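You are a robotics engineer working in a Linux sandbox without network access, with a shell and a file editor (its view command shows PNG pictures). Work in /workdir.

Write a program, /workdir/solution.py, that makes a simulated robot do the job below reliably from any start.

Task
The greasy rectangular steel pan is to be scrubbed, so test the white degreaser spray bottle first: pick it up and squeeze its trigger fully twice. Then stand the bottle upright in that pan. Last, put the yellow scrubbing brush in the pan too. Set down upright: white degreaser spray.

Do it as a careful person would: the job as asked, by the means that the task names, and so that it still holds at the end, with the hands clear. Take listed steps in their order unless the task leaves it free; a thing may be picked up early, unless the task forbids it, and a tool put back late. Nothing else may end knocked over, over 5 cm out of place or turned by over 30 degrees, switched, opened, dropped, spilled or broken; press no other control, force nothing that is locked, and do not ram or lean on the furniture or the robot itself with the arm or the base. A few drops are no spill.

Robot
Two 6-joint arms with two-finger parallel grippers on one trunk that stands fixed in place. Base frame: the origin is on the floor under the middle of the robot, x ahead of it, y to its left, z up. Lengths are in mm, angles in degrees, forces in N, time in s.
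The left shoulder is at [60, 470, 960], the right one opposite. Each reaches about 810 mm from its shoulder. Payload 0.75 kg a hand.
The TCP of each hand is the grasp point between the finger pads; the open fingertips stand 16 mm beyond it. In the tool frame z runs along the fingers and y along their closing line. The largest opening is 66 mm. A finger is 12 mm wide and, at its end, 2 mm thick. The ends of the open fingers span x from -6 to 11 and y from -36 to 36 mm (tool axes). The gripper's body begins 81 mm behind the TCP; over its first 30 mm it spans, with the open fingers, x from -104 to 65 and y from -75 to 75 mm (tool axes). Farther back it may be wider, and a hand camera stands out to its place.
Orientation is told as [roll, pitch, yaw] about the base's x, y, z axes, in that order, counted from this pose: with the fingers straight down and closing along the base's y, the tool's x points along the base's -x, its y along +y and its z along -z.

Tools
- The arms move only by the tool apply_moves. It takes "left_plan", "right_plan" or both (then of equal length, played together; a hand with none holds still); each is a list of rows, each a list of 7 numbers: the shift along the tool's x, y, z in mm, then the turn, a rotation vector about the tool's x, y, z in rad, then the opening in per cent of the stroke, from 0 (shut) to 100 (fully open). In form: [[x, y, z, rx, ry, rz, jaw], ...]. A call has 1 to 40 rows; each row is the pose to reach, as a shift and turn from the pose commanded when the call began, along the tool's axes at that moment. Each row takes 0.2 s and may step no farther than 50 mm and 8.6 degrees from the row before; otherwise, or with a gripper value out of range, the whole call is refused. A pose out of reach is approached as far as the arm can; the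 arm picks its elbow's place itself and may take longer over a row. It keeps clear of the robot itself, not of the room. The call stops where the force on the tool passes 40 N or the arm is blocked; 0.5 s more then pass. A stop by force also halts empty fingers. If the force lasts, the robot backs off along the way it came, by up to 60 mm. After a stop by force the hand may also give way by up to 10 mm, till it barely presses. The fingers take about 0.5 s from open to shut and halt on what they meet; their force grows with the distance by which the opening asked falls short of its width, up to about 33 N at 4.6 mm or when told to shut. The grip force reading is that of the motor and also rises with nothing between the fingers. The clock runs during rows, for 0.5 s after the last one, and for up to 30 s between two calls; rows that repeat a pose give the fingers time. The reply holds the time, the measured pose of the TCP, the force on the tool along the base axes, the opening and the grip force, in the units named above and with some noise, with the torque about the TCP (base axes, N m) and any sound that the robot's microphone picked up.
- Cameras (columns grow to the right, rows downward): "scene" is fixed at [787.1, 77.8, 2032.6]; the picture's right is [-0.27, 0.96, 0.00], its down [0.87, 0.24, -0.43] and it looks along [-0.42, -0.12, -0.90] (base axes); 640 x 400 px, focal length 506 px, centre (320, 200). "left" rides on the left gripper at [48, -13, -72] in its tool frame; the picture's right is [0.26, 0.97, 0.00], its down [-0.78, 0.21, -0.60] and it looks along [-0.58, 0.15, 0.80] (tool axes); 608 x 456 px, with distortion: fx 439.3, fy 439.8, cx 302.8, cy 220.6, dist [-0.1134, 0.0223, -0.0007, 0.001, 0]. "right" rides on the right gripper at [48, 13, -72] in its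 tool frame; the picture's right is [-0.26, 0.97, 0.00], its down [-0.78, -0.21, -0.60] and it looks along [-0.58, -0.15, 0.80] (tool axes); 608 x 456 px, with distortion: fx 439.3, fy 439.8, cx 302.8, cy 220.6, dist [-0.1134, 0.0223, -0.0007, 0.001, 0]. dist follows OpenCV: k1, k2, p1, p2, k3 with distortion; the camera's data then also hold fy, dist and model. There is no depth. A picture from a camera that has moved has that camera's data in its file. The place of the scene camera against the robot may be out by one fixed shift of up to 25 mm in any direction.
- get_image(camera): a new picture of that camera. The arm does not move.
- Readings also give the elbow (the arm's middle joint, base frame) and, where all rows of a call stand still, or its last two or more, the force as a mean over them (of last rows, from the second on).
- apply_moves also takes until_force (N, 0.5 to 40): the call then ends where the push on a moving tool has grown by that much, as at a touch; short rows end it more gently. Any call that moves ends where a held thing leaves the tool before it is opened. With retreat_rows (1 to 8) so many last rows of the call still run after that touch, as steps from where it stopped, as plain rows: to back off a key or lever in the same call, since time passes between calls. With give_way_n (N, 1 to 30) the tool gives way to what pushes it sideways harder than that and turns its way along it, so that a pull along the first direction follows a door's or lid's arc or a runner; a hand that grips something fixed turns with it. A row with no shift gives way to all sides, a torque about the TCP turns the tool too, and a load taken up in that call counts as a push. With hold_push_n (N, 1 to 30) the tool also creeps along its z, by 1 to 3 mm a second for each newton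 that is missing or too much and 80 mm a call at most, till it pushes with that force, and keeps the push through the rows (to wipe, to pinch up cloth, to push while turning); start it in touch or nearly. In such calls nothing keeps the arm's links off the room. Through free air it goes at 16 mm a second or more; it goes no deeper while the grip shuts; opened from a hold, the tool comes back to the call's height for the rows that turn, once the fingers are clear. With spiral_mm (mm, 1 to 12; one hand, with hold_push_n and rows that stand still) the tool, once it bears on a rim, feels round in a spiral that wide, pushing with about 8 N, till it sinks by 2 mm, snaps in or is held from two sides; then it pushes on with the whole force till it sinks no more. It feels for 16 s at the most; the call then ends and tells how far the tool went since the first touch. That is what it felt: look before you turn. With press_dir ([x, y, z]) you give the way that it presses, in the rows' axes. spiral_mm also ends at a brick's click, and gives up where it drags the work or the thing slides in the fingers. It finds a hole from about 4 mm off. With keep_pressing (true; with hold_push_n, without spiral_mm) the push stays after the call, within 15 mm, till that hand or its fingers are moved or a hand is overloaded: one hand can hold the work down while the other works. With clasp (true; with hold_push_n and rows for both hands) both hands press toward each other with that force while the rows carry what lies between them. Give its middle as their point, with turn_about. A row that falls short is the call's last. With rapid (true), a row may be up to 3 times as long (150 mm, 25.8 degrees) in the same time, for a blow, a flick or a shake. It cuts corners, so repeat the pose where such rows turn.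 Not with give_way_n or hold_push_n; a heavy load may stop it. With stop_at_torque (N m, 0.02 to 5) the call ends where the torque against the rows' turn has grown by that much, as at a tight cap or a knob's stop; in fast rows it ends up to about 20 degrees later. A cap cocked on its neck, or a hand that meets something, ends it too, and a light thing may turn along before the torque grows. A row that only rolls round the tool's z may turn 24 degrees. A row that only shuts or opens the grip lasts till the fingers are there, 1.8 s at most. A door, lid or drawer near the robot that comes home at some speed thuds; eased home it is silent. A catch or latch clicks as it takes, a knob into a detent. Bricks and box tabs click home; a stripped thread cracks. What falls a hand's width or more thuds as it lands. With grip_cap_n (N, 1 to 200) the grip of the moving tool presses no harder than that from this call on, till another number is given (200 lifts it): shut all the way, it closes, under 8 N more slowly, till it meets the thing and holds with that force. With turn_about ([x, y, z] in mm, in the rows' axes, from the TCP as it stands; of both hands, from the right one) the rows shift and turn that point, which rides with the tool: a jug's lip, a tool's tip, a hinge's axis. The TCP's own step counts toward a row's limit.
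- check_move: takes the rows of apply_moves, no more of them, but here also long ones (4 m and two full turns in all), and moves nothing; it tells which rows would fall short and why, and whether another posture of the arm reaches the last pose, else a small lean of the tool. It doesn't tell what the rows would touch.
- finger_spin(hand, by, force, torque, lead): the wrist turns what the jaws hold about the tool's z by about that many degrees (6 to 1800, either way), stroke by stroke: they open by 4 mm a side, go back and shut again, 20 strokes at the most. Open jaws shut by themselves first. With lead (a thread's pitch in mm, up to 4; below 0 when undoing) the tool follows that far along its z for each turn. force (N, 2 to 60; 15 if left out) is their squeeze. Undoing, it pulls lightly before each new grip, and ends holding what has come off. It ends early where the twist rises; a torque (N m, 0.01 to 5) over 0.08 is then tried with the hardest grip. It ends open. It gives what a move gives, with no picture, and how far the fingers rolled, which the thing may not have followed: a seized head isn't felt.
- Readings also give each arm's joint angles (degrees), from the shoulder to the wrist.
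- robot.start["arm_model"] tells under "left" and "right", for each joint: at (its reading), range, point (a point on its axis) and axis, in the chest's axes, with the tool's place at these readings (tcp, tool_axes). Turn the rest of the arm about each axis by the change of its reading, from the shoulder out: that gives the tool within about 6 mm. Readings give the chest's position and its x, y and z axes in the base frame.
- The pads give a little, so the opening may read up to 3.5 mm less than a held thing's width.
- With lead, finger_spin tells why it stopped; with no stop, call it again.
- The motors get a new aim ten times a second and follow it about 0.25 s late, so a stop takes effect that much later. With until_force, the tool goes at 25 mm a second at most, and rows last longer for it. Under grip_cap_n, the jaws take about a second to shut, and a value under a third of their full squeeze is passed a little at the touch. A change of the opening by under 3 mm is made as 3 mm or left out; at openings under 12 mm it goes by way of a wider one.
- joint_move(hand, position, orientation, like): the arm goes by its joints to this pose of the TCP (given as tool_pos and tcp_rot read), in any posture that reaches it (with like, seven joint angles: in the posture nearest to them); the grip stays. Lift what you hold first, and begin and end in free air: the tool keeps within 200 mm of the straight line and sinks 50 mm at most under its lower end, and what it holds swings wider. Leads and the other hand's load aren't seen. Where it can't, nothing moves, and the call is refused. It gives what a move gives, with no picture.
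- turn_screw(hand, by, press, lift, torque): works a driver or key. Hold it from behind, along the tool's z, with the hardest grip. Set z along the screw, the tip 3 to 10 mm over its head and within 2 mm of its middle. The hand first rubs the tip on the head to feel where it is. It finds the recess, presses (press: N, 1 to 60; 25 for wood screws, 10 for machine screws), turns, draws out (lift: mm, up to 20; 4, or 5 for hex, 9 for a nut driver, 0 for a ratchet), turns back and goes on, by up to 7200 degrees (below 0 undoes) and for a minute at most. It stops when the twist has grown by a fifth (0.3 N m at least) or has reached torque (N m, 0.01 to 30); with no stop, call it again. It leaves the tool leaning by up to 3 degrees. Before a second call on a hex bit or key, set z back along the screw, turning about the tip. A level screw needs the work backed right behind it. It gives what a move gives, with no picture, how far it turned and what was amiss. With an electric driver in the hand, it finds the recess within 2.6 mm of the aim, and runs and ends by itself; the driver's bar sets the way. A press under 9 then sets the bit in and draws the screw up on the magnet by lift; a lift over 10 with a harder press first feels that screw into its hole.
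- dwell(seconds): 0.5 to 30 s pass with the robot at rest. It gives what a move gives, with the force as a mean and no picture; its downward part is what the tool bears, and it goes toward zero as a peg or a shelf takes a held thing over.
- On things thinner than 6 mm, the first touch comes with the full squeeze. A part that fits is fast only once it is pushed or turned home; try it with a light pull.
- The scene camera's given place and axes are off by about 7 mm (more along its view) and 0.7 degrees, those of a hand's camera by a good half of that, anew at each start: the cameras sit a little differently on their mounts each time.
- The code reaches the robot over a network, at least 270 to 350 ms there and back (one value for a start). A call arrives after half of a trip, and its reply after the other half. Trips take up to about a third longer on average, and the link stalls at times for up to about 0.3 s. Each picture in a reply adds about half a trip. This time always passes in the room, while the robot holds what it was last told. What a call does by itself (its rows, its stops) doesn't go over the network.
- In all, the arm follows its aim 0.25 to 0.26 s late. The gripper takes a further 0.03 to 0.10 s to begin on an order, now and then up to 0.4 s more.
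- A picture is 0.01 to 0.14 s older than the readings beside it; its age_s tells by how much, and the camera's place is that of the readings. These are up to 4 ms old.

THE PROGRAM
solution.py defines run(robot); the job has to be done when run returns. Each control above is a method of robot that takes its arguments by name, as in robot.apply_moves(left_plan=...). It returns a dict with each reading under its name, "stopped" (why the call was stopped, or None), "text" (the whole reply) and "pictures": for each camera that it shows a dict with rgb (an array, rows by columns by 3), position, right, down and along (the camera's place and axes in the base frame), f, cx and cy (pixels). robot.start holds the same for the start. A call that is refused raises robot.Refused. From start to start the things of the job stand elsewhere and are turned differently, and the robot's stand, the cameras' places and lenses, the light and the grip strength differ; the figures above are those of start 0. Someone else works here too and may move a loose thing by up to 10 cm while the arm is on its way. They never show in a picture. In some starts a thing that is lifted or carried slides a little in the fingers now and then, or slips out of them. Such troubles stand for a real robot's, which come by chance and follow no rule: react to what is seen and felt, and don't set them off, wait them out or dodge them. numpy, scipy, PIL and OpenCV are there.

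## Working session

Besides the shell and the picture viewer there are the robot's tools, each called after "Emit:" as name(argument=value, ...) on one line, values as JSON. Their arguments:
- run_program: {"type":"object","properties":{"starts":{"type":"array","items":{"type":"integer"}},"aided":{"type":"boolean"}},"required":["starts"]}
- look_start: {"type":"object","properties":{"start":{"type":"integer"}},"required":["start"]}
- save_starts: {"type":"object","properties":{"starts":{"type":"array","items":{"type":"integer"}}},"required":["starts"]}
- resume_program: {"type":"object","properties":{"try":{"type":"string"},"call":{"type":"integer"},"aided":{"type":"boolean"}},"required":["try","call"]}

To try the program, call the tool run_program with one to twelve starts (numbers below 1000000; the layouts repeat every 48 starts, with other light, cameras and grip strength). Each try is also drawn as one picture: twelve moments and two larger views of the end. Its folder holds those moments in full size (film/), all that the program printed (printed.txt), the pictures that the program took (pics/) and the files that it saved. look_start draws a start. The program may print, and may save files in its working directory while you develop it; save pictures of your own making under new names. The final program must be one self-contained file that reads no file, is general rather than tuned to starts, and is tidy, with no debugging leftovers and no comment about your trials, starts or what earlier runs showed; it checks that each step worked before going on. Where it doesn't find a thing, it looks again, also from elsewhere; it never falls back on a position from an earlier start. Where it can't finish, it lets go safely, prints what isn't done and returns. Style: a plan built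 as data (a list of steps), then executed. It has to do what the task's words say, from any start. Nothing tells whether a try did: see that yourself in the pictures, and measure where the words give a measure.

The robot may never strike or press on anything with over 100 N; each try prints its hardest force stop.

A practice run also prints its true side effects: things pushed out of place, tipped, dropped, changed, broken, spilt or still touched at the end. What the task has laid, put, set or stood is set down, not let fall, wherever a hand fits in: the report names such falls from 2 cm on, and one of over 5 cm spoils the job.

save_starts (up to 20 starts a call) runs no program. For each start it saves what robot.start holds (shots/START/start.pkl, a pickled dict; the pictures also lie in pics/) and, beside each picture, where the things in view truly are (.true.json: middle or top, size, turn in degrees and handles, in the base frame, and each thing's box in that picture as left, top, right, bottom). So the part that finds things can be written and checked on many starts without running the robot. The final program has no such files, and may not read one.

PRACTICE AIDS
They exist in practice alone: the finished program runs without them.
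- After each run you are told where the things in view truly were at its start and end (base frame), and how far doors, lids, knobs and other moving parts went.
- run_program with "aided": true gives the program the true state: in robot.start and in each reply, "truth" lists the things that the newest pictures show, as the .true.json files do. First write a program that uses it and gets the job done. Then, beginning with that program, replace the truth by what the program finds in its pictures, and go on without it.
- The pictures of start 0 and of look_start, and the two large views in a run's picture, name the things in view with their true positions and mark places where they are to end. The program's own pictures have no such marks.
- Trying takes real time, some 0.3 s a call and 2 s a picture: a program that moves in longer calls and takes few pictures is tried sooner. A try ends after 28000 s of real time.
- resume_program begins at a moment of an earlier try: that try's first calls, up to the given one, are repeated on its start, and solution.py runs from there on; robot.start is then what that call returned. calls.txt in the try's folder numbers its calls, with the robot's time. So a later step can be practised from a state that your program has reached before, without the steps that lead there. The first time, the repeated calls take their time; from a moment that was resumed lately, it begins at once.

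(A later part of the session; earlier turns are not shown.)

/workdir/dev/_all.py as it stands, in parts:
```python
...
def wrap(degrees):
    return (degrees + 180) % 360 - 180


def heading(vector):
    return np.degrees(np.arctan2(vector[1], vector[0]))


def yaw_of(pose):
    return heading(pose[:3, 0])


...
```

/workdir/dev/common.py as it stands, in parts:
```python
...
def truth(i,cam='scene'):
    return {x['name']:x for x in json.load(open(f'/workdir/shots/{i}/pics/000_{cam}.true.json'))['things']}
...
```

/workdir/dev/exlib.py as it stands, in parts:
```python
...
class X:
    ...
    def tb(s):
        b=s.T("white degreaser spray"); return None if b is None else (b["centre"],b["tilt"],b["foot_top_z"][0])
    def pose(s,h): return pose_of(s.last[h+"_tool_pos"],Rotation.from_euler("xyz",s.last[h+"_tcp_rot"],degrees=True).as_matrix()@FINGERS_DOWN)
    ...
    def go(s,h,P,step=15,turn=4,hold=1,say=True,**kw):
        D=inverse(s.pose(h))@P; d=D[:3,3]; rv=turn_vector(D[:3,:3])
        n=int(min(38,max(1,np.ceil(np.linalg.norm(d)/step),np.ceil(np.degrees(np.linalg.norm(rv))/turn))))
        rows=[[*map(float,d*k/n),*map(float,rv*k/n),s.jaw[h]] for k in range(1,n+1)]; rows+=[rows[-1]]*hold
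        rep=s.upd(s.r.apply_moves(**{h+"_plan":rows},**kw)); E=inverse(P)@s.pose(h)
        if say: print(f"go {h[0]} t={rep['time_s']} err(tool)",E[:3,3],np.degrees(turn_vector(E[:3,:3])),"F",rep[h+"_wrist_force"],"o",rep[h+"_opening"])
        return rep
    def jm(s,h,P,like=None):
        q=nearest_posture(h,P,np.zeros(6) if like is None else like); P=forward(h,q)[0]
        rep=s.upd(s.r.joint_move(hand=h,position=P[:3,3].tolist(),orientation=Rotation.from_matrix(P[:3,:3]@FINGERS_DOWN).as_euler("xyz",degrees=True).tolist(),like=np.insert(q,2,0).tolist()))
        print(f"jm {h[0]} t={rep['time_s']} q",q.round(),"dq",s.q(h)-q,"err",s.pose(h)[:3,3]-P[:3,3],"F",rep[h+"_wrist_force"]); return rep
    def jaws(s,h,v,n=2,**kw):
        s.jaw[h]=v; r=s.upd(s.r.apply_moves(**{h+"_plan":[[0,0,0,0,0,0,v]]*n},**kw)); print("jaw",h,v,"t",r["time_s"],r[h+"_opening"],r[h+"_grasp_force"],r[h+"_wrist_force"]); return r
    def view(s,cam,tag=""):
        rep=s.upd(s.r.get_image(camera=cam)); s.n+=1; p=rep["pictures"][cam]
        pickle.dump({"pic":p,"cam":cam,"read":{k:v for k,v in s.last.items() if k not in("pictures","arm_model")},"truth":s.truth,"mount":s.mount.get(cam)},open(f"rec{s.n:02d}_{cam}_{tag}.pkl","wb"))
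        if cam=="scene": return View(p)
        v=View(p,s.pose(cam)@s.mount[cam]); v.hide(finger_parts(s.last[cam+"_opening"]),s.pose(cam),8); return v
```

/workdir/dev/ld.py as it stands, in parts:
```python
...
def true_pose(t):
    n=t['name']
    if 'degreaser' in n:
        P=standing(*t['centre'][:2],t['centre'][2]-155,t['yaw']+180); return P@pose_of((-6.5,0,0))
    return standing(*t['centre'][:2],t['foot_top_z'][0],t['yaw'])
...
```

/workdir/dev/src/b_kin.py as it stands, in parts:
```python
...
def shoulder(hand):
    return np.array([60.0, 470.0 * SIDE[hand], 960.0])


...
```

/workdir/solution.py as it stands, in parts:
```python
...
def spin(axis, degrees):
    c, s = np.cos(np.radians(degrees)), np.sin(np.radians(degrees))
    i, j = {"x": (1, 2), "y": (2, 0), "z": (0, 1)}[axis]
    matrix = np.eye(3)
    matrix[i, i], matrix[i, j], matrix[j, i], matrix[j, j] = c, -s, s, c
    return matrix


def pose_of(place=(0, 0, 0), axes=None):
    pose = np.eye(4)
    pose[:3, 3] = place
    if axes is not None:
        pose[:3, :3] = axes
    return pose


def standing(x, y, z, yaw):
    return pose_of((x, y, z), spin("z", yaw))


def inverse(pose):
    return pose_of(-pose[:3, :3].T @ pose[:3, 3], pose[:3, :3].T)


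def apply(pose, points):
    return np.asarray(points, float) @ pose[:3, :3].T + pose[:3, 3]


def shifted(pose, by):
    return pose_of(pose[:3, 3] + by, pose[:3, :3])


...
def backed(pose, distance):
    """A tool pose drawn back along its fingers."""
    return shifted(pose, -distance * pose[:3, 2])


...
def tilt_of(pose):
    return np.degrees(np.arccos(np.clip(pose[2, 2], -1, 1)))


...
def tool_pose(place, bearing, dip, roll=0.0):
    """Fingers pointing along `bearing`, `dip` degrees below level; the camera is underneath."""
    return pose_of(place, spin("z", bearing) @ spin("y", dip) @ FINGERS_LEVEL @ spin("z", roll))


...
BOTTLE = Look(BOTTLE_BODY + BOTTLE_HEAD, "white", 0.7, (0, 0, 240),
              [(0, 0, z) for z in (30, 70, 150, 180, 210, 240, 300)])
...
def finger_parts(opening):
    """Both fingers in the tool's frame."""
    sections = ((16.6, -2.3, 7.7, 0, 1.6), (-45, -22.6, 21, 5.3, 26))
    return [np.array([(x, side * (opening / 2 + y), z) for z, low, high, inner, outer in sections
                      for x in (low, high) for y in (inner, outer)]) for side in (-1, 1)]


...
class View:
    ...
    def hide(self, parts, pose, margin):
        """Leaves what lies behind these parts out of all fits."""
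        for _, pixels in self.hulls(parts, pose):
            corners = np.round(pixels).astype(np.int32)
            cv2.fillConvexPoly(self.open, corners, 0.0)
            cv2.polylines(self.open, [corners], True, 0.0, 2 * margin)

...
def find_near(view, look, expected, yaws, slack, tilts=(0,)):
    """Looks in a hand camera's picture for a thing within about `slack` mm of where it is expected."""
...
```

```bash
cd /workdir; cat dev/src/c_shapes.py dev/src/d_vision.py
```

```text
# ---------------------------------------------------------------- shapes
# A shape is a list of convex parts, each given by its corner points. A thing's origin is
# the middle of its foot; x runs toward the bottle's nozzle or along the brush or the pan.

COUNTER = 855.0
BOTTLE_RADIUS, BOTTLE_HEIGHT = 42.0, 310.0
PAN_HEIGHT, PAN_FLOOR = 100.0, 4.0
PAN_OUTSIDE, PAN_MOUTH, PAN_BOTTOM = np.array([[162.5, 132.5], [147.5, 117.5], [135.0, 105.0]])
BRUSH_HALF, BRUSH_HEIGHT = np.array([82.0, 32.0]), 84.0


def lathe(*rings):
    angles = np.linspace(0, 2 * np.pi, 28, endpoint=False)
    return np.array([(r * np.cos(a), r * np.sin(a), z) for z, r in rings for a in angles])


def plate(half_width, *corners):
    """An x-z polygon, thickened along y."""
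    return np.array([(x, y, z) for x, z in corners for y in (-half_width, half_width)], float)


def slab(heights, *corners):
    """An x-y polygon, mirrored in y and thickened along z."""
    return np.array([(x, s * y, z) for x, y in corners for s in (-1, 1) for z in heights], float)


def tube(half_width, half_depth, *path):
    """An oval tube along an x-z path, as one part for each stretch."""
    path = np.array(path, float)
    across = unit(np.gradient(path, axis=0))[:, ::-1] * (-1, 1)
    angles = np.linspace(0, 2 * np.pi, 12, endpoint=False)
    rings = [[(x + half_depth * np.cos(a) * u, half_width * np.sin(a), z + half_depth * np.cos(a) * v)
              for a in angles] for (x, z), (u, v) in zip(path, across)]
    return [np.array(a + b) for a, b in zip(rings, rings[1:])]


def rounded_rectangle(half, radius, z):
    angles = np.radians([0, 22.5, 45, 67.5, 90])
    return np.array([(sx * (half[0] - radius + radius * np.cos(a)),
                      sy * (half[1] - radius + radius * np.sin(a)), z)
                     for sx in (-1, 1) for sy in (-1, 1) for a in angles])


BOTTLE_BODY = [
    lathe((0, 39), (4, 42), (50, 42), (95, 42), (138, 42), (146, 41.5), (152, 38.8), (191, 20)),
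    lathe((191, 20), (215, 16.1)),
    lathe((215, 16.1), (236.6, 19.1), (240.6, 18.5), (252.5, 12.6)),
    lathe((252.5, 16.4), (272, 16.4)),
]
BOTTLE_HEAD = [
    plate(10.2, (-13.3, 272), (11.8, 272), (15.8, 292), (-20.1, 288.5)),
    plate(10.4, (-34.8, 291), (-19, 287.7), (41.6, 294.7), (41, 307), (39, 310), (-22.5, 308.4),
          (-28.8, 305.7), (-32.5, 299.3)),
    plate(7.2, (41, 295.7), (54.7, 295.7), (54.7, 308.8), (41, 308.8)),
    plate(5.3, (27, 289), (36.1, 288.4), (42.2, 264.5), (34.2, 262.5)),
    plate(5.3, (42.2, 264.5), (34.2, 262.5), (50.7, 237.1), (55.2, 239.6)),
]
BRUSH_PARTS = [
    slab((25.5, 32.5), (-81, 16), (-74, 24), (0, 29.2), (41.6, 31.6), (57, 26.8), (74.5, 12.5), (82, 4)),
    *tube(13.7, 8.5, (-61.5, 32), (-66.5, 58), (-62, 68.5), (-51, 75.5), (0, 75.5), (36.5, 75), (48, 67.6),
          (53, 56.5), (59, 32)),
]


@dataclass(frozen=True, eq=False)
class Look:
    """How a thing shows in a picture."""
    parts: list
    colour: str         # its entry in View.channel
    reverse: float      # worth of an edge whose contrast runs the wrong way
    middle: tuple       # the point that it is turned about in a fit
    inside: list        # points that show its colour


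BOTTLE = Look(BOTTLE_BODY + BOTTLE_HEAD, "white", 0.7, (0, 0, 240),
              [(0, 0, z) for z in (30, 70, 150, 180, 210, 240, 300)])
PLAIN_BOTTLE = Look(BOTTLE_BODY, "white", 0.5, (0, 0, 130), BOTTLE.inside)
BRUSH = Look(BRUSH_PARTS, "yellow", 0.0, (0, 0, 60),
             [(x, 0, z) for x in (-45, -15, 15, 45) for z in (35, 75)])
PAN = Look([rounded_rectangle(PAN_MOUTH, 22, PAN_HEIGHT)], "brown", 0.0, (0, 0, PAN_HEIGHT),
           [(x, y, PAN_HEIGHT) for x in (-100, -35, 35, 100) for y in (-70, 0, 70)])


def finger_parts(opening):
    """Both fingers in the tool's frame."""
    sections = ((16.6, -2.3, 7.7, 0, 1.6), (-45, -22.6, 21, 5.3, 26))
    return [np.array([(x, side * (opening / 2 + y), z) for z, low, high, inner, outer in sections
                      for x in (low, high) for y in (inner, outer)]) for side in (-1, 1)]


FULL_OPENING = 66.0
FINGERS = Look(finger_parts(FULL_OPENING), "black", 0.0, (0, 0, 16), [(0, -37, 8), (0, 37, 8)])


# ---------------------------------------------------------------- vision
# A thing is found by laying its shape's outline over the edges of a picture: a search over
# places and turns first, then a least-squares fit of the pose.

DIRECTIONS = 16
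UNSEEN = 0.3


@dataclass
class Sighting:
    pose: np.ndarray
    score: float        # how well the outline lies on edges, 0 to 1
    seen: float         # share of the outline that is in view
    colour: float       # how well the inside has the thing's colour, 0 to 1

    @property
    def worth(self):
        return self.seen * self.score + (1 - self.seen) * 0.5 + 0.3 * (self.colour - 1)


def sample(image, pixels):
    grid = np.asarray(pixels, np.float32).reshape(len(pixels), -1, 2)
    values = cv2.remap(image, grid, None, cv2.INTER_LINEAR, borderMode=cv2.BORDER_CONSTANT)
    return values.reshape(np.shape(pixels)[:-1] + image.shape[2:])


class View:
    """A picture, freed of distortion and colour cast, with its camera."""

    def __init__(self, picture, camera=None):
        rgb = np.asarray(picture["rgb"], np.float32)
        self.f, self.centre = picture["f"], np.array([picture["cx"], picture["cy"]], float)
        self.camera = self.camera_of(picture) if camera is None else camera
        self.open = np.ones(rgb.shape[:2], np.float32)
        if picture.get("dist") is not None:
            lens = np.array([[self.f, 0, self.centre[0]], [0, picture.get("fy", self.f), self.centre[1]], [0, 0, 1]])
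            self.centre = self.centre + 20
            ideal = np.array([[self.f, 0, self.centre[0]], [0, self.f, self.centre[1]], [0, 0, 1]])
            maps = cv2.initUndistortRectifyMap(lens, np.asarray(picture["dist"], float), None, ideal,
                                               (rgb.shape[1] + 40, rgb.shape[0] + 40), cv2.CV_32FC1)
            rgb = cv2.remap(rgb, *maps, cv2.INTER_LINEAR, borderMode=cv2.BORDER_REPLICATE)
            self.open = cv2.remap(self.open, *maps, cv2.INTER_NEAREST)
        self.open = cv2.erode(self.open, np.ones((5, 5)), borderValue=0)
        some = rgb[::4, ::4].reshape(-1, 3)
        high, low = some.max(1), some.min(1)
        grey = some[(high > 70) & (high < 245) & (high - low < 0.33 * high)]
        if len(grey) > 200:
            rgb = rgb / np.median(grey / grey.mean(1, keepdims=True), axis=0).astype(np.float32)
        self.rgb = rgb
        self.channels = {}

    @staticmethod
    def camera_of(picture):
        axes = np.stack([picture[name] for name in ("right", "down", "along")], axis=1)
        return pose_of(picture["position"], Rotation.from_matrix(axes).as_matrix())

    def project(self, points):
        local = apply(inverse(self.camera), points)
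        return self.centre + self.f * local[..., :2] / np.maximum(local[..., 2:], 1.0)

    def ray(self, pixel):
        return self.camera[:3, :3] @ np.append((pixel - self.centre) / self.f, 1.0)

    def at_height(self, pixel, z):
        ray = self.ray(pixel)
        return self.camera[:3, 3] + ray * (z - self.camera[2, 3]) / ray[2]

    def hulls(self, parts, pose):
        """For each part in front of the camera: the corners on its outline, and their pixels."""
        to_camera = inverse(self.camera) @ pose
        for part in parts:
            local = apply(to_camera, part)
            ahead = local[:, 2] > 0.3 * np.hypot(local[:, 0], local[:, 1]) + 5
            if ahead.sum() >= 3:
                pixels = self.centre + self.f * local[ahead, :2] / local[ahead, 2:]
                order = cv2.convexHull(pixels.astype(np.float32), returnPoints=False)[:, 0]
                if len(order) >= 3:
                    yield part[ahead][order], pixels[order]

    def hide(self, parts, pose, margin):
        """Leaves what lies behind these parts out of all fits."""
        for _, pixels in self.hulls(parts, pose):
            corners = np.round(pixels).astype(np.int32)
            cv2.fillConvexPoly(self.open, corners, 0.0)
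            cv2.polylines(self.open, [corners], True, 0.0, 2 * margin)

    def outline(self, parts, pose, count):
        """About `count` points on the outline: in the thing's frame, as pixels, and their normals."""
        hulls = list(self.hulls(parts, pose))
        if not hulls:
            return np.zeros((0, 3)), np.zeros((0, 2)), np.zeros((0, 2))
        sides = [np.roll(pixels, -1, axis=0) - pixels for _, pixels in hulls]
        corners, starts = (np.concatenate(x) for x in zip(*hulls))
        ends = np.concatenate([np.roll(c, -1, axis=0) for c, _ in hulls])
        first = np.cumsum([0] + [len(s) for s in sides[:-1]])
        sides = np.concatenate(sides)
        normals = unit(sides[:, ::-1] * (1, -1))
        away = np.linalg.norm(starts + sides / 2 - self.centre, axis=1) / self.f
        lengths = np.linalg.norm(sides, axis=1) * (away < 2) + 1e-6
        reached = np.cumsum(lengths)
        count = int(count * (2 if len(hulls) > 1 else 1))
        marks = (np.arange(count) + 0.5) * reached[-1] / count
        side = np.searchsorted(reached, marks)
        share = 1 - ((reached[side] - marks) / lengths[side])[:, None]
        points = corners[side] + share * (ends[side] - corners[side])
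        pixels = self.project(apply(pose, points))
        beyond = (pixels + 1.5 * normals[side]) @ normals.T - (starts * normals).sum(1)
        free = (np.maximum.reduceat(beyond, first, axis=1) > 0).all(1)
        return points[free], pixels[free], normals[side][free]

    def channel(self, colour):
        """The gradient of a measure that is high inside such a thing, and its colour's likeness."""
        if colour not in self.channels:
            red, green, blue = cv2.split(cv2.GaussianBlur(self.rgb, (0, 0), 0.8))
            high, low = np.maximum(np.maximum(red, green), blue), np.minimum(np.minimum(red, green), blue)
            if colour == "white":
                measure = (low + (red + green + blue) / 3) / 8
                likeness = np.clip((low - 50) / 70, 0, 1) * np.clip(2.2 - 8 * (high - low) / (high + 1), 0, 1)
            elif colour == "yellow":
                likeness = (np.minimum(red, green) - blue - 1.2 * np.maximum(abs(red - green) - 0.2 * high, 0)
                            - 2 * np.maximum(green - red, 0)) / (high + 25)
                measure, likeness = 30 * np.clip(likeness, 0.05, 0.4), np.clip(5 * likeness - 0.5, 0, 1)
            elif colour == "brown":
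                measure = -14 * np.log(blue + 25)
                likeness = np.clip(8 * (np.minimum(green, red) - blue) / (high + 10), 0, 1) * (red > 1.05 * green)
            else:
                measure, likeness = -14 * np.log(high + 25), np.clip((130 - high) / 50, 0, 1)
            gradient = np.dstack([cv2.Sobel(measure, cv2.CV_32F, *order) / 8 for order in ((1, 0), (0, 1))])
            self.channels[colour] = gradient, cv2.blur(likeness.astype(np.float32), (3, 3))
        return self.channels[colour]

    @staticmethod
    def edge_worth(gradient, normals, reverse):
        """Strength and likeness (0 to 1) of an outline with these normals, given the gradients."""
        inward = -(gradient[..., 0] * normals[..., 0] + gradient[..., 1] * normals[..., 1])
        aligned = (inward ** 2 / (gradient[..., 0] ** 2 + gradient[..., 1] ** 2 + 0.02)) ** 2
        worth = aligned * np.where(inward > 0, np.float32(1), np.float32(reverse))
        return np.abs(inward) * worth, np.tanh(np.abs(inward) / 0.7) * worth

    def search(self, look, poses, reach, stride):
        """Slides each pose's outline by up to `reach` pixels; gives (worth, pose, shift), best first."""
        gradient, likeness = self.channel(look.colour)
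        steps = int(reach // stride)
        rim = 2 * steps + 2
        maps = []
        for angle in np.arange(DIRECTIONS) * 2 * np.pi / DIRECTIONS:
            worth = self.edge_worth(gradient, np.float32([np.cos(angle), np.sin(angle)]), look.reverse)[1]
            worth = cv2.dilate(cv2.blur(worth, (2, 2)), np.ones((stride + 1, stride + 1)))
            maps.append(np.where(self.open > 0, cv2.blur(worth, (stride + 1, stride + 1)), UNSEEN))
        maps.append(np.where(self.open > 0, likeness, 0.7))
        maps = [np.pad(m[::stride, ::stride], rim, constant_values=UNSEEN if i < DIRECTIONS else 0.7)
                for i, m in enumerate(maps)]
        limit = np.array(maps[0].shape[::-1]) - steps - 1

        def slide(pixels, layers):
            total = np.zeros((2 * steps + 1, 2 * steps + 1), np.float32)
            for (u, v), layer in zip(np.clip(np.round(pixels / stride).astype(int) + rim, steps, limit), layers):
                total += maps[layer][v - steps:v + steps + 1, u - steps:u + steps + 1]
            return total / len(pixels)

        found = []
        for pose in poses:
            _, pixels, normals = self.outline(look.parts, pose, 110)
            if len(pixels):
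                layers = np.round(np.arctan2(normals[:, 1], normals[:, 0]) * DIRECTIONS / (2 * np.pi)).astype(int)
                total = slide(pixels, layers % DIRECTIONS)
                total += 0.3 * slide(self.project(apply(pose, look.inside)), itertools.repeat(DIRECTIONS))
                v, u = np.unravel_index(total.argmax(), total.shape)
                found.append((total[v, u], pose, (np.array([u, v]) - steps) * stride))
        return sorted(found, key=lambda f: -f[0])

    def fit(self, look, pose, slack, reaches=(8, 5, 3, 3)):
        """Draws the pose onto the nearest edges. slack: expected error along and about x, y, z."""
        gradient, likeness = self.channel(look.colour)
        spread = np.concatenate([slack[:3], np.radians(slack[3:])])
        moved = np.zeros(6)
        for reach in reaches:
            points, pixels, normals = self.outline(look.parts, pose, 260)
            shown = sample(self.open, pixels) > 0.99 if len(pixels) else np.zeros(0, bool)
            if shown.sum() < 12:
                return Sighting(pose, 0.0, 0.0, 0.0)
            points, pixels, normals = apply(pose, points[shown]), pixels[shown], normals[shown]
            offsets = np.linspace(-reach, reach, 4 * reach + 1)
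            across = sample(gradient, pixels[:, None] + offsets[:, None] * normals[:, None])
            strength, worth = self.edge_worth(across, normals[:, None], look.reverse)
            peak = np.zeros(strength.shape, bool)
            peak[:, 1:-1] = (strength[:, 1:-1] >= strength[:, :-2]) & (strength[:, 1:-1] > strength[:, 2:])
            best = (peak * worth * strength ** 0.3 * np.exp(-(offsets / reach) ** 2)).argmax(1)
            rows = np.arange(len(best))
            gaps, trust = offsets[best], (worth * peak)[rows, best]
            middle = apply(pose, look.middle)
            nudges = [np.broadcast_to(e, points.shape) for e in np.eye(3)]
            nudges += [np.cross(e, points - middle) for e in np.eye(3)]
            slopes = np.stack([((self.project(points + 1e-3 * n) - pixels) * normals).sum(1) / 1e-3
                               for n in nudges], axis=1)
            step = np.zeros(6)
            for width in np.linspace(0.6 * reach, 0.25 * reach, 5):
                weights = 0.1 * trust / (1 + ((gaps - slopes @ step) / width) ** 2) ** 2
                step = np.linalg.solve(slopes.T @ (weights[:, None] * slopes) + np.diag(spread ** -2.0),
                                       slopes.T @ (weights * gaps) - moved / spread ** 2)
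            moved += step
            pose = shifted(turned(pose, turn_matrix(step[3:]), middle), step[:3])
        near = np.abs(offsets - (slopes @ step)[:, None]) <= 1.3
        inside = self.project(apply(pose, look.inside))
        clear = sample(self.open, inside) > 0.99
        colour = sample(likeness, inside[clear]).mean() if clear.any() else 0.7
        return Sighting(pose, float((worth * near * peak).max(1).mean()), float(shown.mean()), float(colour))


def slid_on_level(view, look, pose, shift):
    """The pose moved on its level so that it shows `shift` pixels away."""
    middle = apply(pose, look.middle)
    return shifted(pose, view.at_height(view.project(middle) + shift, middle[2]) - middle)


def best_of(sightings):
    return max(sightings, key=lambda s: s.worth, default=None)


WORK_AREA = np.array([[200.0, -600.0], [800.0, 500.0]])
ON_LEVEL = np.array([30, 30, 25, 0.3, 0.3, 20.0])


def colour_patches(view, look, z, least_area):
    """Middles, on the level z, of the larger patches of a thing's colour in the work area."""
    mask = cv2.morphologyEx((view.channel(look.colour)[1] > 0.5).astype(np.uint8), cv2.MORPH_OPEN, np.ones((3, 3)))
    _, _, stats, middles = cv2.connectedComponentsWithStats(mask)
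    scale = (view.camera[2, 3] - z) / view.f
    places = [view.at_height(middle, z) for middle, stat in zip(middles[1:], stats[1:])
              if stat[cv2.CC_STAT_AREA] * scale ** 2 > least_area]
    return [p for p in places if (p[:2] > WORK_AREA[0]).all() and (p[:2] < WORK_AREA[1]).all()]


def find_among(view, look, poses, reach, tries):
    found = view.search(look, poses, reach, 2)[:tries]
    return best_of(view.fit(look, slid_on_level(view, look, pose, shift), ON_LEVEL, (5, 3, 3))
                   for _, pose, shift in found)


def area_cells(size):
    return [(x, y) for x in np.arange(WORK_AREA[0, 0] + size / 2, WORK_AREA[1, 0], size)
            for y in np.arange(WORK_AREA[0, 1] + size / 2, WORK_AREA[1, 1], size)]


def find_pan(view):
    poses = [standing(x, y, COUNTER, yaw) for x, y in area_cells(200) for yaw in range(0, 180, 8)]
    return find_among(view, PAN, poses, 56, 6)


def find_brush(view):
    poses = [standing(x, y, COUNTER, yaw) for x, y, _ in colour_patches(view, BRUSH, COUNTER + 55, 1200)
             for yaw in range(0, 360, 10)]
    return find_among(view, BRUSH, poses, 24, 8)


def find_bottle(view):
    bodies = view.search(PLAIN_BOTTLE, [standing(x, y, COUNTER, 0) for x, y in area_cells(100)], 28, 2)
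    places = []
    for _, pose, shift in bodies:
        pose = slid_on_level(view, PLAIN_BOTTLE, pose, shift)
        if len(places) < 5 and all(distance(pose, other) > 25 for other in places):
            places.append(pose)
    poses = [place @ standing(0, 0, 0, yaw) for place in places for yaw in range(0, 360, 10)]
    return find_among(view, BOTTLE, poses, 8, 12)


def find_near(view, look, expected, yaws, slack, tilts=(0,)):
    """Looks in a hand camera's picture for a thing within about `slack` mm of where it is expected."""
    middle = apply(expected, look.middle)
    sight = middle - view.camera[:3, 3]
    span = np.linalg.norm(sight)
    depths = np.linspace(-slack, slack, 2 * int(round(slack / span / 0.07)) + 1) if slack > 0.035 * span else [0]
    poses = [shifted(turned(expected @ standing(0, 0, 0, yaw), turn_matrix(np.radians(tilt) * unit(sight)), middle),
                     depth * unit(sight)) for yaw in yaws for depth in depths for tilt in tilts]
    sightings = []
    for _, pose, shift in view.search(look, poses, min(view.f * (slack / span + 0.09), 200), 4)[:8]:
        middle = apply(pose, look.middle)
        depth = apply(inverse(view.camera), middle)[2]
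        place = view.camera[:3, 3] + depth * view.ray(view.project(middle) + shift)
        sightings.append(view.fit(look, shifted(pose, place - middle), np.array([15, 15, 15, 4, 4, 15.0]),
                                  (12, 8, 5, 3, 3)))
    return best_of(sightings)
```

```bash
cd /workdir; cat dev/exlib.py dev/ex4.py dev/ld.py dev/sheet.py dev/t_scene.py
```

```text
import pickle
np.set_printoptions(suppress=True,precision=1,linewidth=200)
class X:
    def __init__(s,robot):
        s.r=robot; s.last=dict(robot.start); s.jaw={"left":100,"right":100}; s.n=0; s.mount={}; s.truth=robot.start.get("truth")
        for h in SIDE:
            p=robot.start["pictures"][h]; v=View(p,inverse(s.pose(h))@View.camera_of(p))
            f=v.search(FINGERS,[np.eye(4)],40,2)[0]; P=shifted(np.eye(4),v.camera[:3,:3]@np.append(f[2]/v.f*100,0))
            g=v.fit(FINGERS,P,np.array([4,4,4,.3,.3,.3]),(12,12,8,8,5,3)); s.mount[h]=inverse(g.pose)@v.camera; print("mount",h,g.pose[:3,3],round(g.score,2))
    def upd(s,rep):
        s.last.update(rep)
        if rep.get("truth"): s.truth=rep["truth"]
        if rep.get("stopped"): print("STOPPED",rep["stopped"])
        extra=[l for l in rep["text"].split("\n") if not l.startswith(("left_","right_","chest","time","left joints","right joints","truth","pictures"))]
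        if extra: print("  TEXT",extra)
        return rep
    def T(s,name):
        t=s.truth["things"] if isinstance(s.truth,dict) else s.truth
        return next((x for x in t if x["name"]==name),None)
    def tb(s):
        b=s.T("white degreaser spray"); return None if b is None else (b["centre"],b["tilt"],b["foot_top_z"][0])
    def pose(s,h): return pose_of(s.last[h+"_tool_pos"],Rotation.from_euler("xyz",s.last[h+"_tcp_rot"],degrees=True).as_matrix()@FINGERS_DOWN)
    def q(s,h): return np.delete(s.last[h+"_joint angles"],2)
    def go(s,h,P,step=15,turn=4,hold=1,say=True,**kw):
        D=inverse(s.pose(h))@P; d=D[:3,3]; rv=turn_vector(D[:3,:3])
        n=int(min(38,max(1,np.ceil(np.linalg.norm(d)/step),np.ceil(np.degrees(np.linalg.norm(rv))/turn))))
        rows=[[*map(float,d*k/n),*map(float,rv*k/n),s.jaw[h]] for k in range(1,n+1)]; rows+=[rows[-1]]*hold
        rep=s.upd(s.r.apply_moves(**{h+"_plan":rows},**kw)); E=inverse(P)@s.pose(h)
        if say: print(f"go {h[0]} t={rep['time_s']} err(tool)",E[:3,3],np.degrees(turn_vector(E[:3,:3])),"F",rep[h+"_wrist_force"],"o",rep[h+"_opening"])
        return rep
    def jm(s,h,P,like=None):
        q=nearest_posture(h,P,np.zeros(6) if like is None else like); P=forward(h,q)[0]
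        rep=s.upd(s.r.joint_move(hand=h,position=P[:3,3].tolist(),orientation=Rotation.from_matrix(P[:3,:3]@FINGERS_DOWN).as_euler("xyz",degrees=True).tolist(),like=np.insert(q,2,0).tolist()))
        print(f"jm {h[0]} t={rep['time_s']} q",q.round(),"dq",s.q(h)-q,"err",s.pose(h)[:3,3]-P[:3,3],"F",rep[h+"_wrist_force"]); return rep
    def jaws(s,h,v,n=2,**kw):
        s.jaw[h]=v; r=s.upd(s.r.apply_moves(**{h+"_plan":[[0,0,0,0,0,0,v]]*n},**kw)); print("jaw",h,v,"t",r["time_s"],r[h+"_opening"],r[h+"_grasp_force"],r[h+"_wrist_force"]); return r
    def view(s,cam,tag=""):
        rep=s.upd(s.r.get_image(camera=cam)); s.n+=1; p=rep["pictures"][cam]
        pickle.dump({"pic":p,"cam":cam,"read":{k:v for k,v in s.last.items() if k not in("pictures","arm_model")},"truth":s.truth,"mount":s.mount.get(cam)},open(f"rec{s.n:02d}_{cam}_{tag}.pkl","wb"))
        if cam=="scene": return View(p)
        v=View(p,s.pose(cam)@s.mount[cam]); v.hide(finger_parts(s.last[cam+"_opening"]),s.pose(cam),8); return v
def run(robot):
    B=X(robot); h="right"
    b=B.T("white degreaser spray"); P=standing(*b["centre"][:2],855,b["yaw"]+180)@pose_of((-6.5,0,0))
    az=heading(P[:3,3]-shoulder(h)); dip=0
    G=inverse(P)@tool_pose(apply(P,(0,0,215)),az,dip)@pose_of((0,0,4))
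    B.go(h,shifted(B.pose(h),(0,0,50)))
    B.jm(h,tool_pose(shoulder(h)+spin("z",az)@[330,0,280],az,20))
    B.jm(h,backed(P@G,130))
    for d,nx in((130,70),(70,40),(40,0)):
        v=B.view(h,f"pre{d}"); s=find_near(v,BOTTLE,P,[0],25 if d>100 else 8,(-4,0,4)); P=s.pose
        print("fit",round(s.score,2),round(s.seen,2),apply(P,(0,0,215)),round(tilt_of(P),1),round(yaw_of(P),1))
        Pu=turned(P,righting(P[:3,2]),apply(P,(0,0,215)))
        B.go(h,backed(tool_pose(apply(P,(0,0,215)),az,dip),nx-4),step=10)
    B.view(h,"in"); B.jaws(h,0); B.view(h,"shut"); print(B.tb())
    p0=B.pose(h)
    for dz in (30,70):
        B.go(h,shifted(p0,(0,0,dz)),step=6); B.view(h,"lift"); print(B.tb(),B.pose(h)[:3,3]-p0[:3,3],B.q(h))
    for k in range(3):
        B.upd(robot.dwell(seconds=5)); B.view(h,"hold"); print(B.tb(),B.pose(h)[:3,3]-p0[:3,3],B.last[h+"_opening"],B.last[h+"_wrist_force"])
    for dz in (150,150,90):
        B.go(h,shifted(p0,(0,0,dz)),step=10); B.view(h,"lift"); print(B.tb(),B.pose(h)[:3,3]-p0[:3,3],B.q(h))
    for a in (15,0):
        B.jm(h,turned(shifted(p0,(0,0,170)),spin("z",a),shoulder(h))); B.view(h,"swing"); print(B.tb(),B.pose(h)[:3,3]-p0[:3,3])
import glob,pickle,os
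src=''.join(open(f).read() for f in sorted(glob.glob('/workdir/dev/src/*.py')))
open('/workdir/dev/_all.py','w').write(src)
from _all import *
from common import load,truth
def rec(d,k): return pickle.load(open(glob.glob(f'/workdir/runs/{d}*/rec{k:02d}_*.pkl')[0],'rb'))
def true_pose(t):
    n=t['name']
    if 'degreaser' in n:
        P=standing(*t['centre'][:2],t['centre'][2]-155,t['yaw']+180); return P@pose_of((-6.5,0,0))
    return standing(*t['centre'][:2],t['foot_top_z'][0],t['yaw'])
def draw(view,items,S=1):
    im=np.clip(view.rgb[:,:,::-1],0,255); im=(im*(0.7+0.3*view.open[...,None])).astype(np.uint8)
    im=cv2.resize(im,None,fx=S,fy=S,interpolation=cv2.INTER_CUBIC)
    for parts,pose in items:
        _,px,_=view.outline(parts,pose,250)
        for u,v in px:
            if abs(u)<3000 and abs(v)<3000: cv2.circle(im,(int((u+.5)*S),int((v+.5)*S)),1 if S>1 else 1,(0,0,255),-1)
    return im
import pickle,glob,cv2,numpy as np,sys
d=sys.argv[1]; sel=[int(x) for x in sys.argv[2].split(',')]; cols=int(sys.argv[3]) if len(sys.argv)>3 else 3
sc=float(sys.argv[4]) if len(sys.argv)>4 else 1
ims=[]
for k in sel:
    f=[g for g in glob.glob(f'/workdir/runs/{d}*/rec*.pkl') if int(g.split('/rec')[-1].split('_')[0])==k][0]
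    im=pickle.load(open(f,'rb'))['pic']['rgb'][:,:,::-1]
    im=cv2.resize(im,(608,456)) if im.shape[1]!=608 else im[::-1,::-1].copy()
    cv2.putText(im,f.split('/')[-1][3:-4],(5,20),0,0.7,(0,255,0),2); ims.append(im)
while len(ims)%cols: ims.append(ims[0]*0)
o=np.vstack([np.hstack(ims[r:r+cols]) for r in range(0,len(ims),cols)])
cv2.imwrite('/workdir/dev/h.png',cv2.resize(o,None,fx=sc,fy=sc,interpolation=cv2.INTER_AREA))
from ld import *
import time,sys
np.set_printoptions(suppress=True,precision=1,linewidth=200)
res=[]
for i in range(48):
    v=View(load(i)['pictures']['scene']); T=truth(i); out=f'{i:2d}'; t0=time.time(); row=[]
    for f,n,look,m in((find_pan,'steam pan',PAN,180),(find_bottle,'white degreaser spray',BOTTLE,360),(find_brush,'scrubbing brush',BRUSH,360)):
        s=f(v)
        if s is None: out+=' | none'; row.append([np.nan]*4); continue
        tp=true_pose(T[n]); e=apply(s.pose,look.middle)-apply(tp,look.middle); ey=(yaw_of(s.pose)-yaw_of(tp)+m/2)%m-m/2
        out+=f' | {e[0]:4.0f}{e[1]:4.0f}{e[2]:4.0f} {ey:4.0f} s{s.score:.2f} c{s.colour:.1f}'; row.append([*e,ey])
    print(out,f'{time.time()-t0:.1f}'); res.append(row)
np.save('scene_err.npy',res)
```

```bash
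cd /workdir/dev; cat common.py; python -c "
from ld import *
np.set_printoptions(suppress=True,precision=0,linewidth=200)
for i in range(48):
    T=truth(i); o=f'{i:2d}'
    for n in ('steam pan','white degreaser spray','scrubbing brush'):
        P=true_pose(T[n]); o+=f' | {P[0,3]:4.0f} {P[1,3]:4.0f} y{wrap(yaw_of(P)):4.0f}'
    P=true_pose(T['white degreaser spray']); o+=f' rel {wrap(yaw_of(P)-heading(P[:3,3]-shoulder(\"right\"))):4.0f}'
    print(o)
print(truth(24)['white degreaser spray'])
"; tail -5 /workdir/runs/008_start24/calls.txt
```

```text
import pickle,numpy as np,cv2,sys,json
def load(i): return pickle.load(open(f'/workdir/shots/{i}/start.pkl','rb'))
def truth(i,cam='scene'):
    return {x['name']:x for x in json.load(open(f'/workdir/shots/{i}/pics/000_{cam}.true.json'))['things']}
def proj(c,P):
    P=np.asarray(P,float)-c['position']
    A=np.stack([c['right'],c['down'],c['along']],1)
    Q=P@A; x=Q[...,0]/Q[...,2]; y=Q[...,1]/Q[...,2]
    if 'dist' in c:
        k1,k2,p1,p2,k3=c['dist']; r=x*x+y*y; g=1+k1*r+k2*r*r
        x,y=x*g+2*p1*x*y+p2*(r+2*x*x),y*g+p1*(r+2*y*y)+2*p2*x*y
    return np.stack([c['f']*x+c['cx'],c.get('fy',c['f'])*y+c['cy']],-1)
 0 |  430   70 y-146 |  587 -333 y -58 |  424 -193 y   2 rel  -73
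 1 |  452  109 y 137 |  561 -236 y  42 |  336 -367 y 118 rel   17
 2 |  404  328 y -16 |  422  -42 y  40 |  320 -192 y 176 rel  -10
 3 |  382   81 y  98 |  408 -268 y   5 |  301 -257 y  91 rel  -25
 4 |  372  129 y 175 |  555 -288 y 143 |  315 -194 y -93 rel  123
 5 |  482  307 y-167 |  566   -6 y  -2 |  368 -175 y -59 rel  -45
 6 |  470  -29 y   0 |  563 -344 y -30 |  397 -257 y -31 rel  -44
 7 |  371  182 y  87 |  567 -138 y 157 |  337 -120 y 110 rel  124
 8 |  470  147 y   0 |  550 -253 y 175 |  313 -110 y   5 rel  151
 9 |  391  152 y -10 |  497 -174 y-163 |  304 -116 y 115 rel  163
10 |  484  181 y -85 |  616 -167 y -42 |  447 -236 y 105 rel  -71
11 |  481  151 y-154 |  578 -144 y 125 |  371 -221 y  88 rel   93
12 |  435  106 y-154 |  549 -193 y 156 |  444 -433 y 159 rel  126
13 |  444  103 y  -5 |  533 -302 y-143 |  356 -273 y 131 rel -163
14 |  389   77 y  90 |  533 -301 y 126 |  329 -266 y -59 rel  106
15 |  504  126 y -81 |  632 -154 y 149 |  380 -351 y  25 rel  120
16 |  433   65 y -84 |  607 -291 y 163 |  363 -207 y  24 rel  145
17 |  414  101 y-160 |  617 -368 y-165 |  383 -452 y 178 rel -175
18 |  434  135 y-164 |  556 -207 y  28 |  335 -278 y -16 rel    0
19 |  460  125 y-179 |  559 -140 y -79 |  473 -316 y -11 rel -113
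20 |  462   90 y  -3 |  646 -366 y  53 |  466 -271 y -15 rel   43
21 |  516   77 y -88 |  601 -257 y-147 |  339 -347 y -96 rel -168
22 |  380   -8 y  -3 |  487 -245 y  21 |  435 -374 y 161 rel   -7
23 |  414  154 y-154 |  517 -296 y 129 |  306 -308 y -64 rel  108
24 |  395  160 y -10 |  526 -242 y -90 |  350 -152 y 133 rel -116
25 |  378  116 y-103 |  442 -164 y -16 |  425 -325 y  81 rel  -55
26 |  455   51 y  88 |  523 -209 y-149 |  391 -413 y-171 rel -178
27 |  419  103 y  31 |  562 -314 y 166 |  374 -196 y -15 rel  149
28 |  469  152 y -32 |  679 -222 y  82 |  343 -331 y-104 rel   60
29 |  498   54 y  93 |  596 -293 y -12 |  423 -245 y-116 rel  -30
30 |  428   98 y  82 |  602 -188 y 147 |  451 -401 y  68 rel  119
31 |  400  113 y   8 |  500 -175 y  15 |  320 -240 y  96 rel  -19
32 |  536  128 y -12 |  673 -156 y 171 |  488 -354 y-161 rel  144
33 |  434  195 y   4 |  625 -232 y -16 |  440 -220 y -80 rel  -39
34 |  385  218 y -97 |  533  -58 y  57 |  423 -250 y  82 rel   16
35 |  516   40 y   0 |  628 -166 y-144 |  345 -293 y -40 rel -172
36 |  509   89 y   9 |  687 -192 y 148 |  437 -190 y -71 rel  124
37 |  390  150 y-172 |  445 -221 y-139 |  361 -368 y  26 rel -172
38 |  499  169 y -89 |  554  -88 y  84 |  427 -268 y 143 rel   46
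39 |  451   20 y -86 |  475 -226 y-169 |  360 -280 y -92 rel  161
40 |  373   69 y -84 |  553 -226 y -12 |  414 -245 y  51 rel  -38
41 |  431  353 y -97 |  503   48 y  37 |  333    0 y -63 rel  -12
42 |  390    2 y-173 |  455 -341 y-158 |  300 -308 y  89 rel -176
43 |  418   89 y-115 |  633 -286 y  39 |  364 -384 y-120 rel   21
44 |  470  150 y   0 |  643 -156 y  96 |  441 -105 y -82 rel   68
45 |  470  143 y   0 |  643 -170 y -16 |  429 -117 y 126 rel  -43
46 |  386   98 y 175 |  452 -165 y -30 |  284 -272 y  98 rel  -68
47 |  386  105 y -86 |  566 -259 y 100 |  282 -283 y -94 rel   77
{'name': 'white degreaser spray', 'centre': [526.0, -249.0, 1010.0], 'size': [97.0, 84.0, 310.0], 'yaw': 90.0, 'tilt': 0, 'foot_top_z': [855.0, 1165.0], 'box': [458, 155, 551, 219]}
28 52.7 s get_image
29 54.3 s joint_move
30 54.7 s get_image
31 56.2 s joint_move
32 56.6 s get_image
```

```bash
cd /workdir/dev; cat > ex5.py <<'EOF'
def run(robot):
    B=X(robot); h="right"; g="left"
    b=B.T("white degreaser spray"); P=standing(*b["centre"][:2],855,b["yaw"]+180)@pose_of((-6.5,0,0))
    az=heading(P[:3,3]-shoulder(h)); dip=0
    G=inverse(P)@tool_pose(apply(P,(0,0,215)),az,dip)@pose_of((0,0,4))
    B.go(h,shifted(B.pose(h),(0,0,50)))
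    B.jm(g,tool_pose(shoulder(g)+spin("z",-60)@[330,0,330],-60,30))
    B.jm(h,tool_pose(shoulder(h)+spin("z",az)@[330,0,280],az,20))
    B.jm(h,backed(P@G,130))
    for d,nx in((130,70),(70,40),(40,0)):
        v=B.view(h,f"pre{d}"); s=find_near(v,BOTTLE,P,[0],25 if d>100 else 8,(-4,0,4)); P=s.pose
        print("fit",round(s.score,2),round(s.seen,2),apply(P,(0,0,215)),round(tilt_of(P),1),round(yaw_of(P),1))
        B.go(h,backed(tool_pose(apply(P,(0,0,215)),az,dip),nx-4),step=10)
    B.view(h,"in"); B.jaws(h,0); B.view(h,"shut"); print(B.tb())
    p0=B.pose(h); inhand=inverse(p0)@P
    B.go(h,shifted(p0,(0,0,100)),step=8)
    B.jm(h,shifted(p0,(0,0,165)))
    st=np.array([400,-20,p0[2,3]+165]); a2=heading(st-shoulder(h))
    B.jm(h,tool_pose(st,a2,dip)); B.view("scene","st"); print(B.tb(),B.T("white degreaser spray"))
    P=B.pose(h)@inhand
    def sq(P): return P@tool_pose((13,0,264),-90,20)@pose_of((0,0,2))
    print("P",P[:3,3],yaw_of(P),tilt_of(P))
    B.jm(g,backed(sq(P),130))
    for d,nx in((130,70),(70,35),(35,35)):
        v=B.view(g,f"sq{d}"); v.hide(finger_parts(32),B.pose(h),8); s=find_near(v,BOTTLE,P,[-10,0,10],40 if d>100 else 8,(-4,0,4)); P=s.pose
        print("fit",round(s.score,2),round(s.seen,2),apply(P,(0,0,264)),round(tilt_of(P),1),round(yaw_of(P),1), B.tb())
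        B.go(g,backed(sq(P),nx),step=10)
    B.view(g,"last")
    B.go(g,sq(P),step=6); B.view(g,"in"); B.view(h,"in"); print(B.tb())
    for k in range(2):
        B.jaws(g,0,4); B.view(g,"shut"); print(B.truth); B.view(h,"shut")
        B.jaws(g,100,4); B.view(g,"open"); print(B.tb())
EOF
cat src/[a-d]*.py exlib.py ex5.py > ../solution.py
```

```text
(no output)
```

Emit:
run_program(starts=[40], aided=true)

```text
start 40: the program ran to its end; ended at 50 s after 38 calls; force stops 0; side effects: degreaser is still touched; degreaser trigger is still touched; picture: runs/009_start40/film.png
truly, at the start (base frame, mm): white degreaser spray middle [559.0, -227.0, 1010.0], turned 168.0 degrees; gastro pan top [373.0, 69.0, 859.0], turned -84.0 degrees; scrubbing brush middle [414.0, -245.0, 897.0], turned 51.0 degrees; steam pan middle [373.0, 69.0, 905.0], turned -84.0 degrees; baked-on ramekin middle [483.0, -650.0, 878.0], turned -90.0 degrees; stock pot lid middle [713.0, 40.0, 1069.0], turned 0.0 degrees
truly, at the end (base frame, mm): white degreaser spray middle [407.0, -12.0, 1150.0], turned -166.0 degrees; degreaser trigger middle [440.0, -7.0, 1259.0], turned to 0.2 degrees (shut 0.0, open 22.0); scrubbing brush middle [414.0, -245.0, 897.0], turned 51.0 degrees; steam pan middle [373.0, 69.0, 905.0], turned -84.0 degrees; stock pot lid middle [713.0, 40.0, 1069.0], turned 0.0 degrees; carrot end middle [588.0, -125.0, 863.0], turned -10.0 degrees; stock pot middle [713.0, 40.0, 951.0], turned 0.0 degrees; carrot end middle [628.0, -140.0, 863.0], turned -90.0 degrees
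truly, parts that move: utensil drawer slides from 0 (shut) to 400 (open) mm: 0 at the start, 0 to 0 on the way, 0 at the end; degreaser trigger turns from 0 (shut) to 22 (open) degrees: -0 at the start, -0 to 21.5 on the way, 0.2 at the end; dish soap pump slides from 0 (shut) to 20 (open) mm: -0 at the start, -0 to -0 on the way, -0 at the end; sanitiser pump slides from 0 (shut) to 20 (open) mm: -0 at the start, -0 to -0 on the way, -0 at the end
 100.0], 'yaw': -84.0, 'tilt': 0, 'foot_top_z': [855.0, 955.0]}, {'name': 'stock pot lid', 'centre': [713.0, 40.0, 1069.0], 'size': [245.0, 245.0, 60.0], 'yaw': 0.0, 'tilt': 0, 'foot_top_z': [1039.0, 1099.0], 'handles': [[713.0, 40.0, 1093.0]]}, {'name': 'carrot end', 'centre': [588.0, -125.0, 863.0], 'size': [31.0, 31.0, 17.0], 'yaw': -10.0, 'tilt': 0, 'foot_top_z': [855.0, 872.0]}, {'name': 'stock pot', 'centre': [713.0, 40.0, 951.0], 'size': [308.0, 243.0, 191.0], 'yaw': 0.0, 'tilt': 0, 'foot_top_z': [855.0, 1046.0], 'handles': [[863.0, 40.0, 1016.0], [563.0, 40.0, 1016.0]]}, {'name': 'carrot end', 'centre': [628.0, -140.0, 863.0], 'size': [27.0, 27.0, 17.0], 'yaw': -90.0, 'tilt': 0, 'foot_top_z': [855.0, 872.0]}]
  TEXT ['taken']
jaw left 100 t 44.3 66.1 0.4 [-10.5, 15.3, -9.4]
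  TEXT ['taken']
([407.0, -13.0, 1150.0], 1, 994.0)
  TEXT ['heard: click']
jaw left 0 t 46.6 52.1 31.3 [-5.9, 7.0, 1.6]
  TEXT ['taken']
[{'name': 'white degreaser spray', 'centre': [409.0, -15.0, 1150.0], 'size': [97.0, 84.0, 310.0], 'yaw': -167.0, 'tilt': 1, 'foot_top_z': [994.0, 1306.0]}, {'name': 'degreaser trigger', 'centre': [433.0, -11.0, 1258.0], 'handles': [[434.0, -10.0, 1244.0]], 'moves': 'turns', 'axis': [-0.23, 0.97, 0.02], 'pivot': [434.0, -11.0, 1287.0], 'now': 21.3, 'shut_open': [0.0, 22.0]}, {'name': 'gastro pan', 'top': [373.0, 69.0, 859.0], 'size': [270.0, 210.0], 'yaw': -84.0}, {'name': 'scrubbing brush', 'centre': [414.0, -245.0, 897.0], 'size': [163.0, 63.0, 84.0], 'yaw': 51.0, 'tilt': 0, 'foot_top_z': [855.0, 939.0], 'handles': [[408.0, -252.0, 930.0]]}, {'name': 'steam pan', 'centre': [373.0, 69.0, 905.0], 'size': [325.0, 265.0, 100.0], 'yaw': -84.0, 'tilt': 0, 'foot_top_z': [855.0, 955.0]}, {'name': 'stock pot lid', 'centre': [713.0, 40.0, 1069.0], 'size': [245.0, 245.0, 60.0], 'yaw': 0.0, 'tilt': 0, 'foot_top_z': [1039.0, 1099.0], 'handles': [[713.0, 40.0, 1093.0]]}, {'name': 'carrot end', 'centre': [588.0, -125.0, 863.0], 'size': [31.0, 31.0, 17.0], 'yaw': -10.0, 'tilt': 0, 'foot_top_z': [855.0, 872.0]}, {'name': 'stock pot', 'centre': [713.0, 40.0, 951.0], 'size': [308.0, 243.0, 191.0], 'yaw': 0.0, 'tilt': 0, 'foot_top_z': [855.0, 1046.0], 'handles': [[863.0, 40.0, 1016.0], [563.0, 40.0, 1016.0]]}, {'name': 'carrot end', 'centre': [628.0, -140.0, 863.0], 'size': [27.0, 27.0, 17.0], 'yaw': -90.0, 'tilt': 0, 'foot_top_z': [855.0, 872.0]}]
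  TEXT ['taken']
jaw left 100 t 49.1 66.1 0.1 [-1.2, 8.0, 2.5]
  TEXT ['taken']
([407.0, -12.0, 1150.0], 1, 994.0)
```

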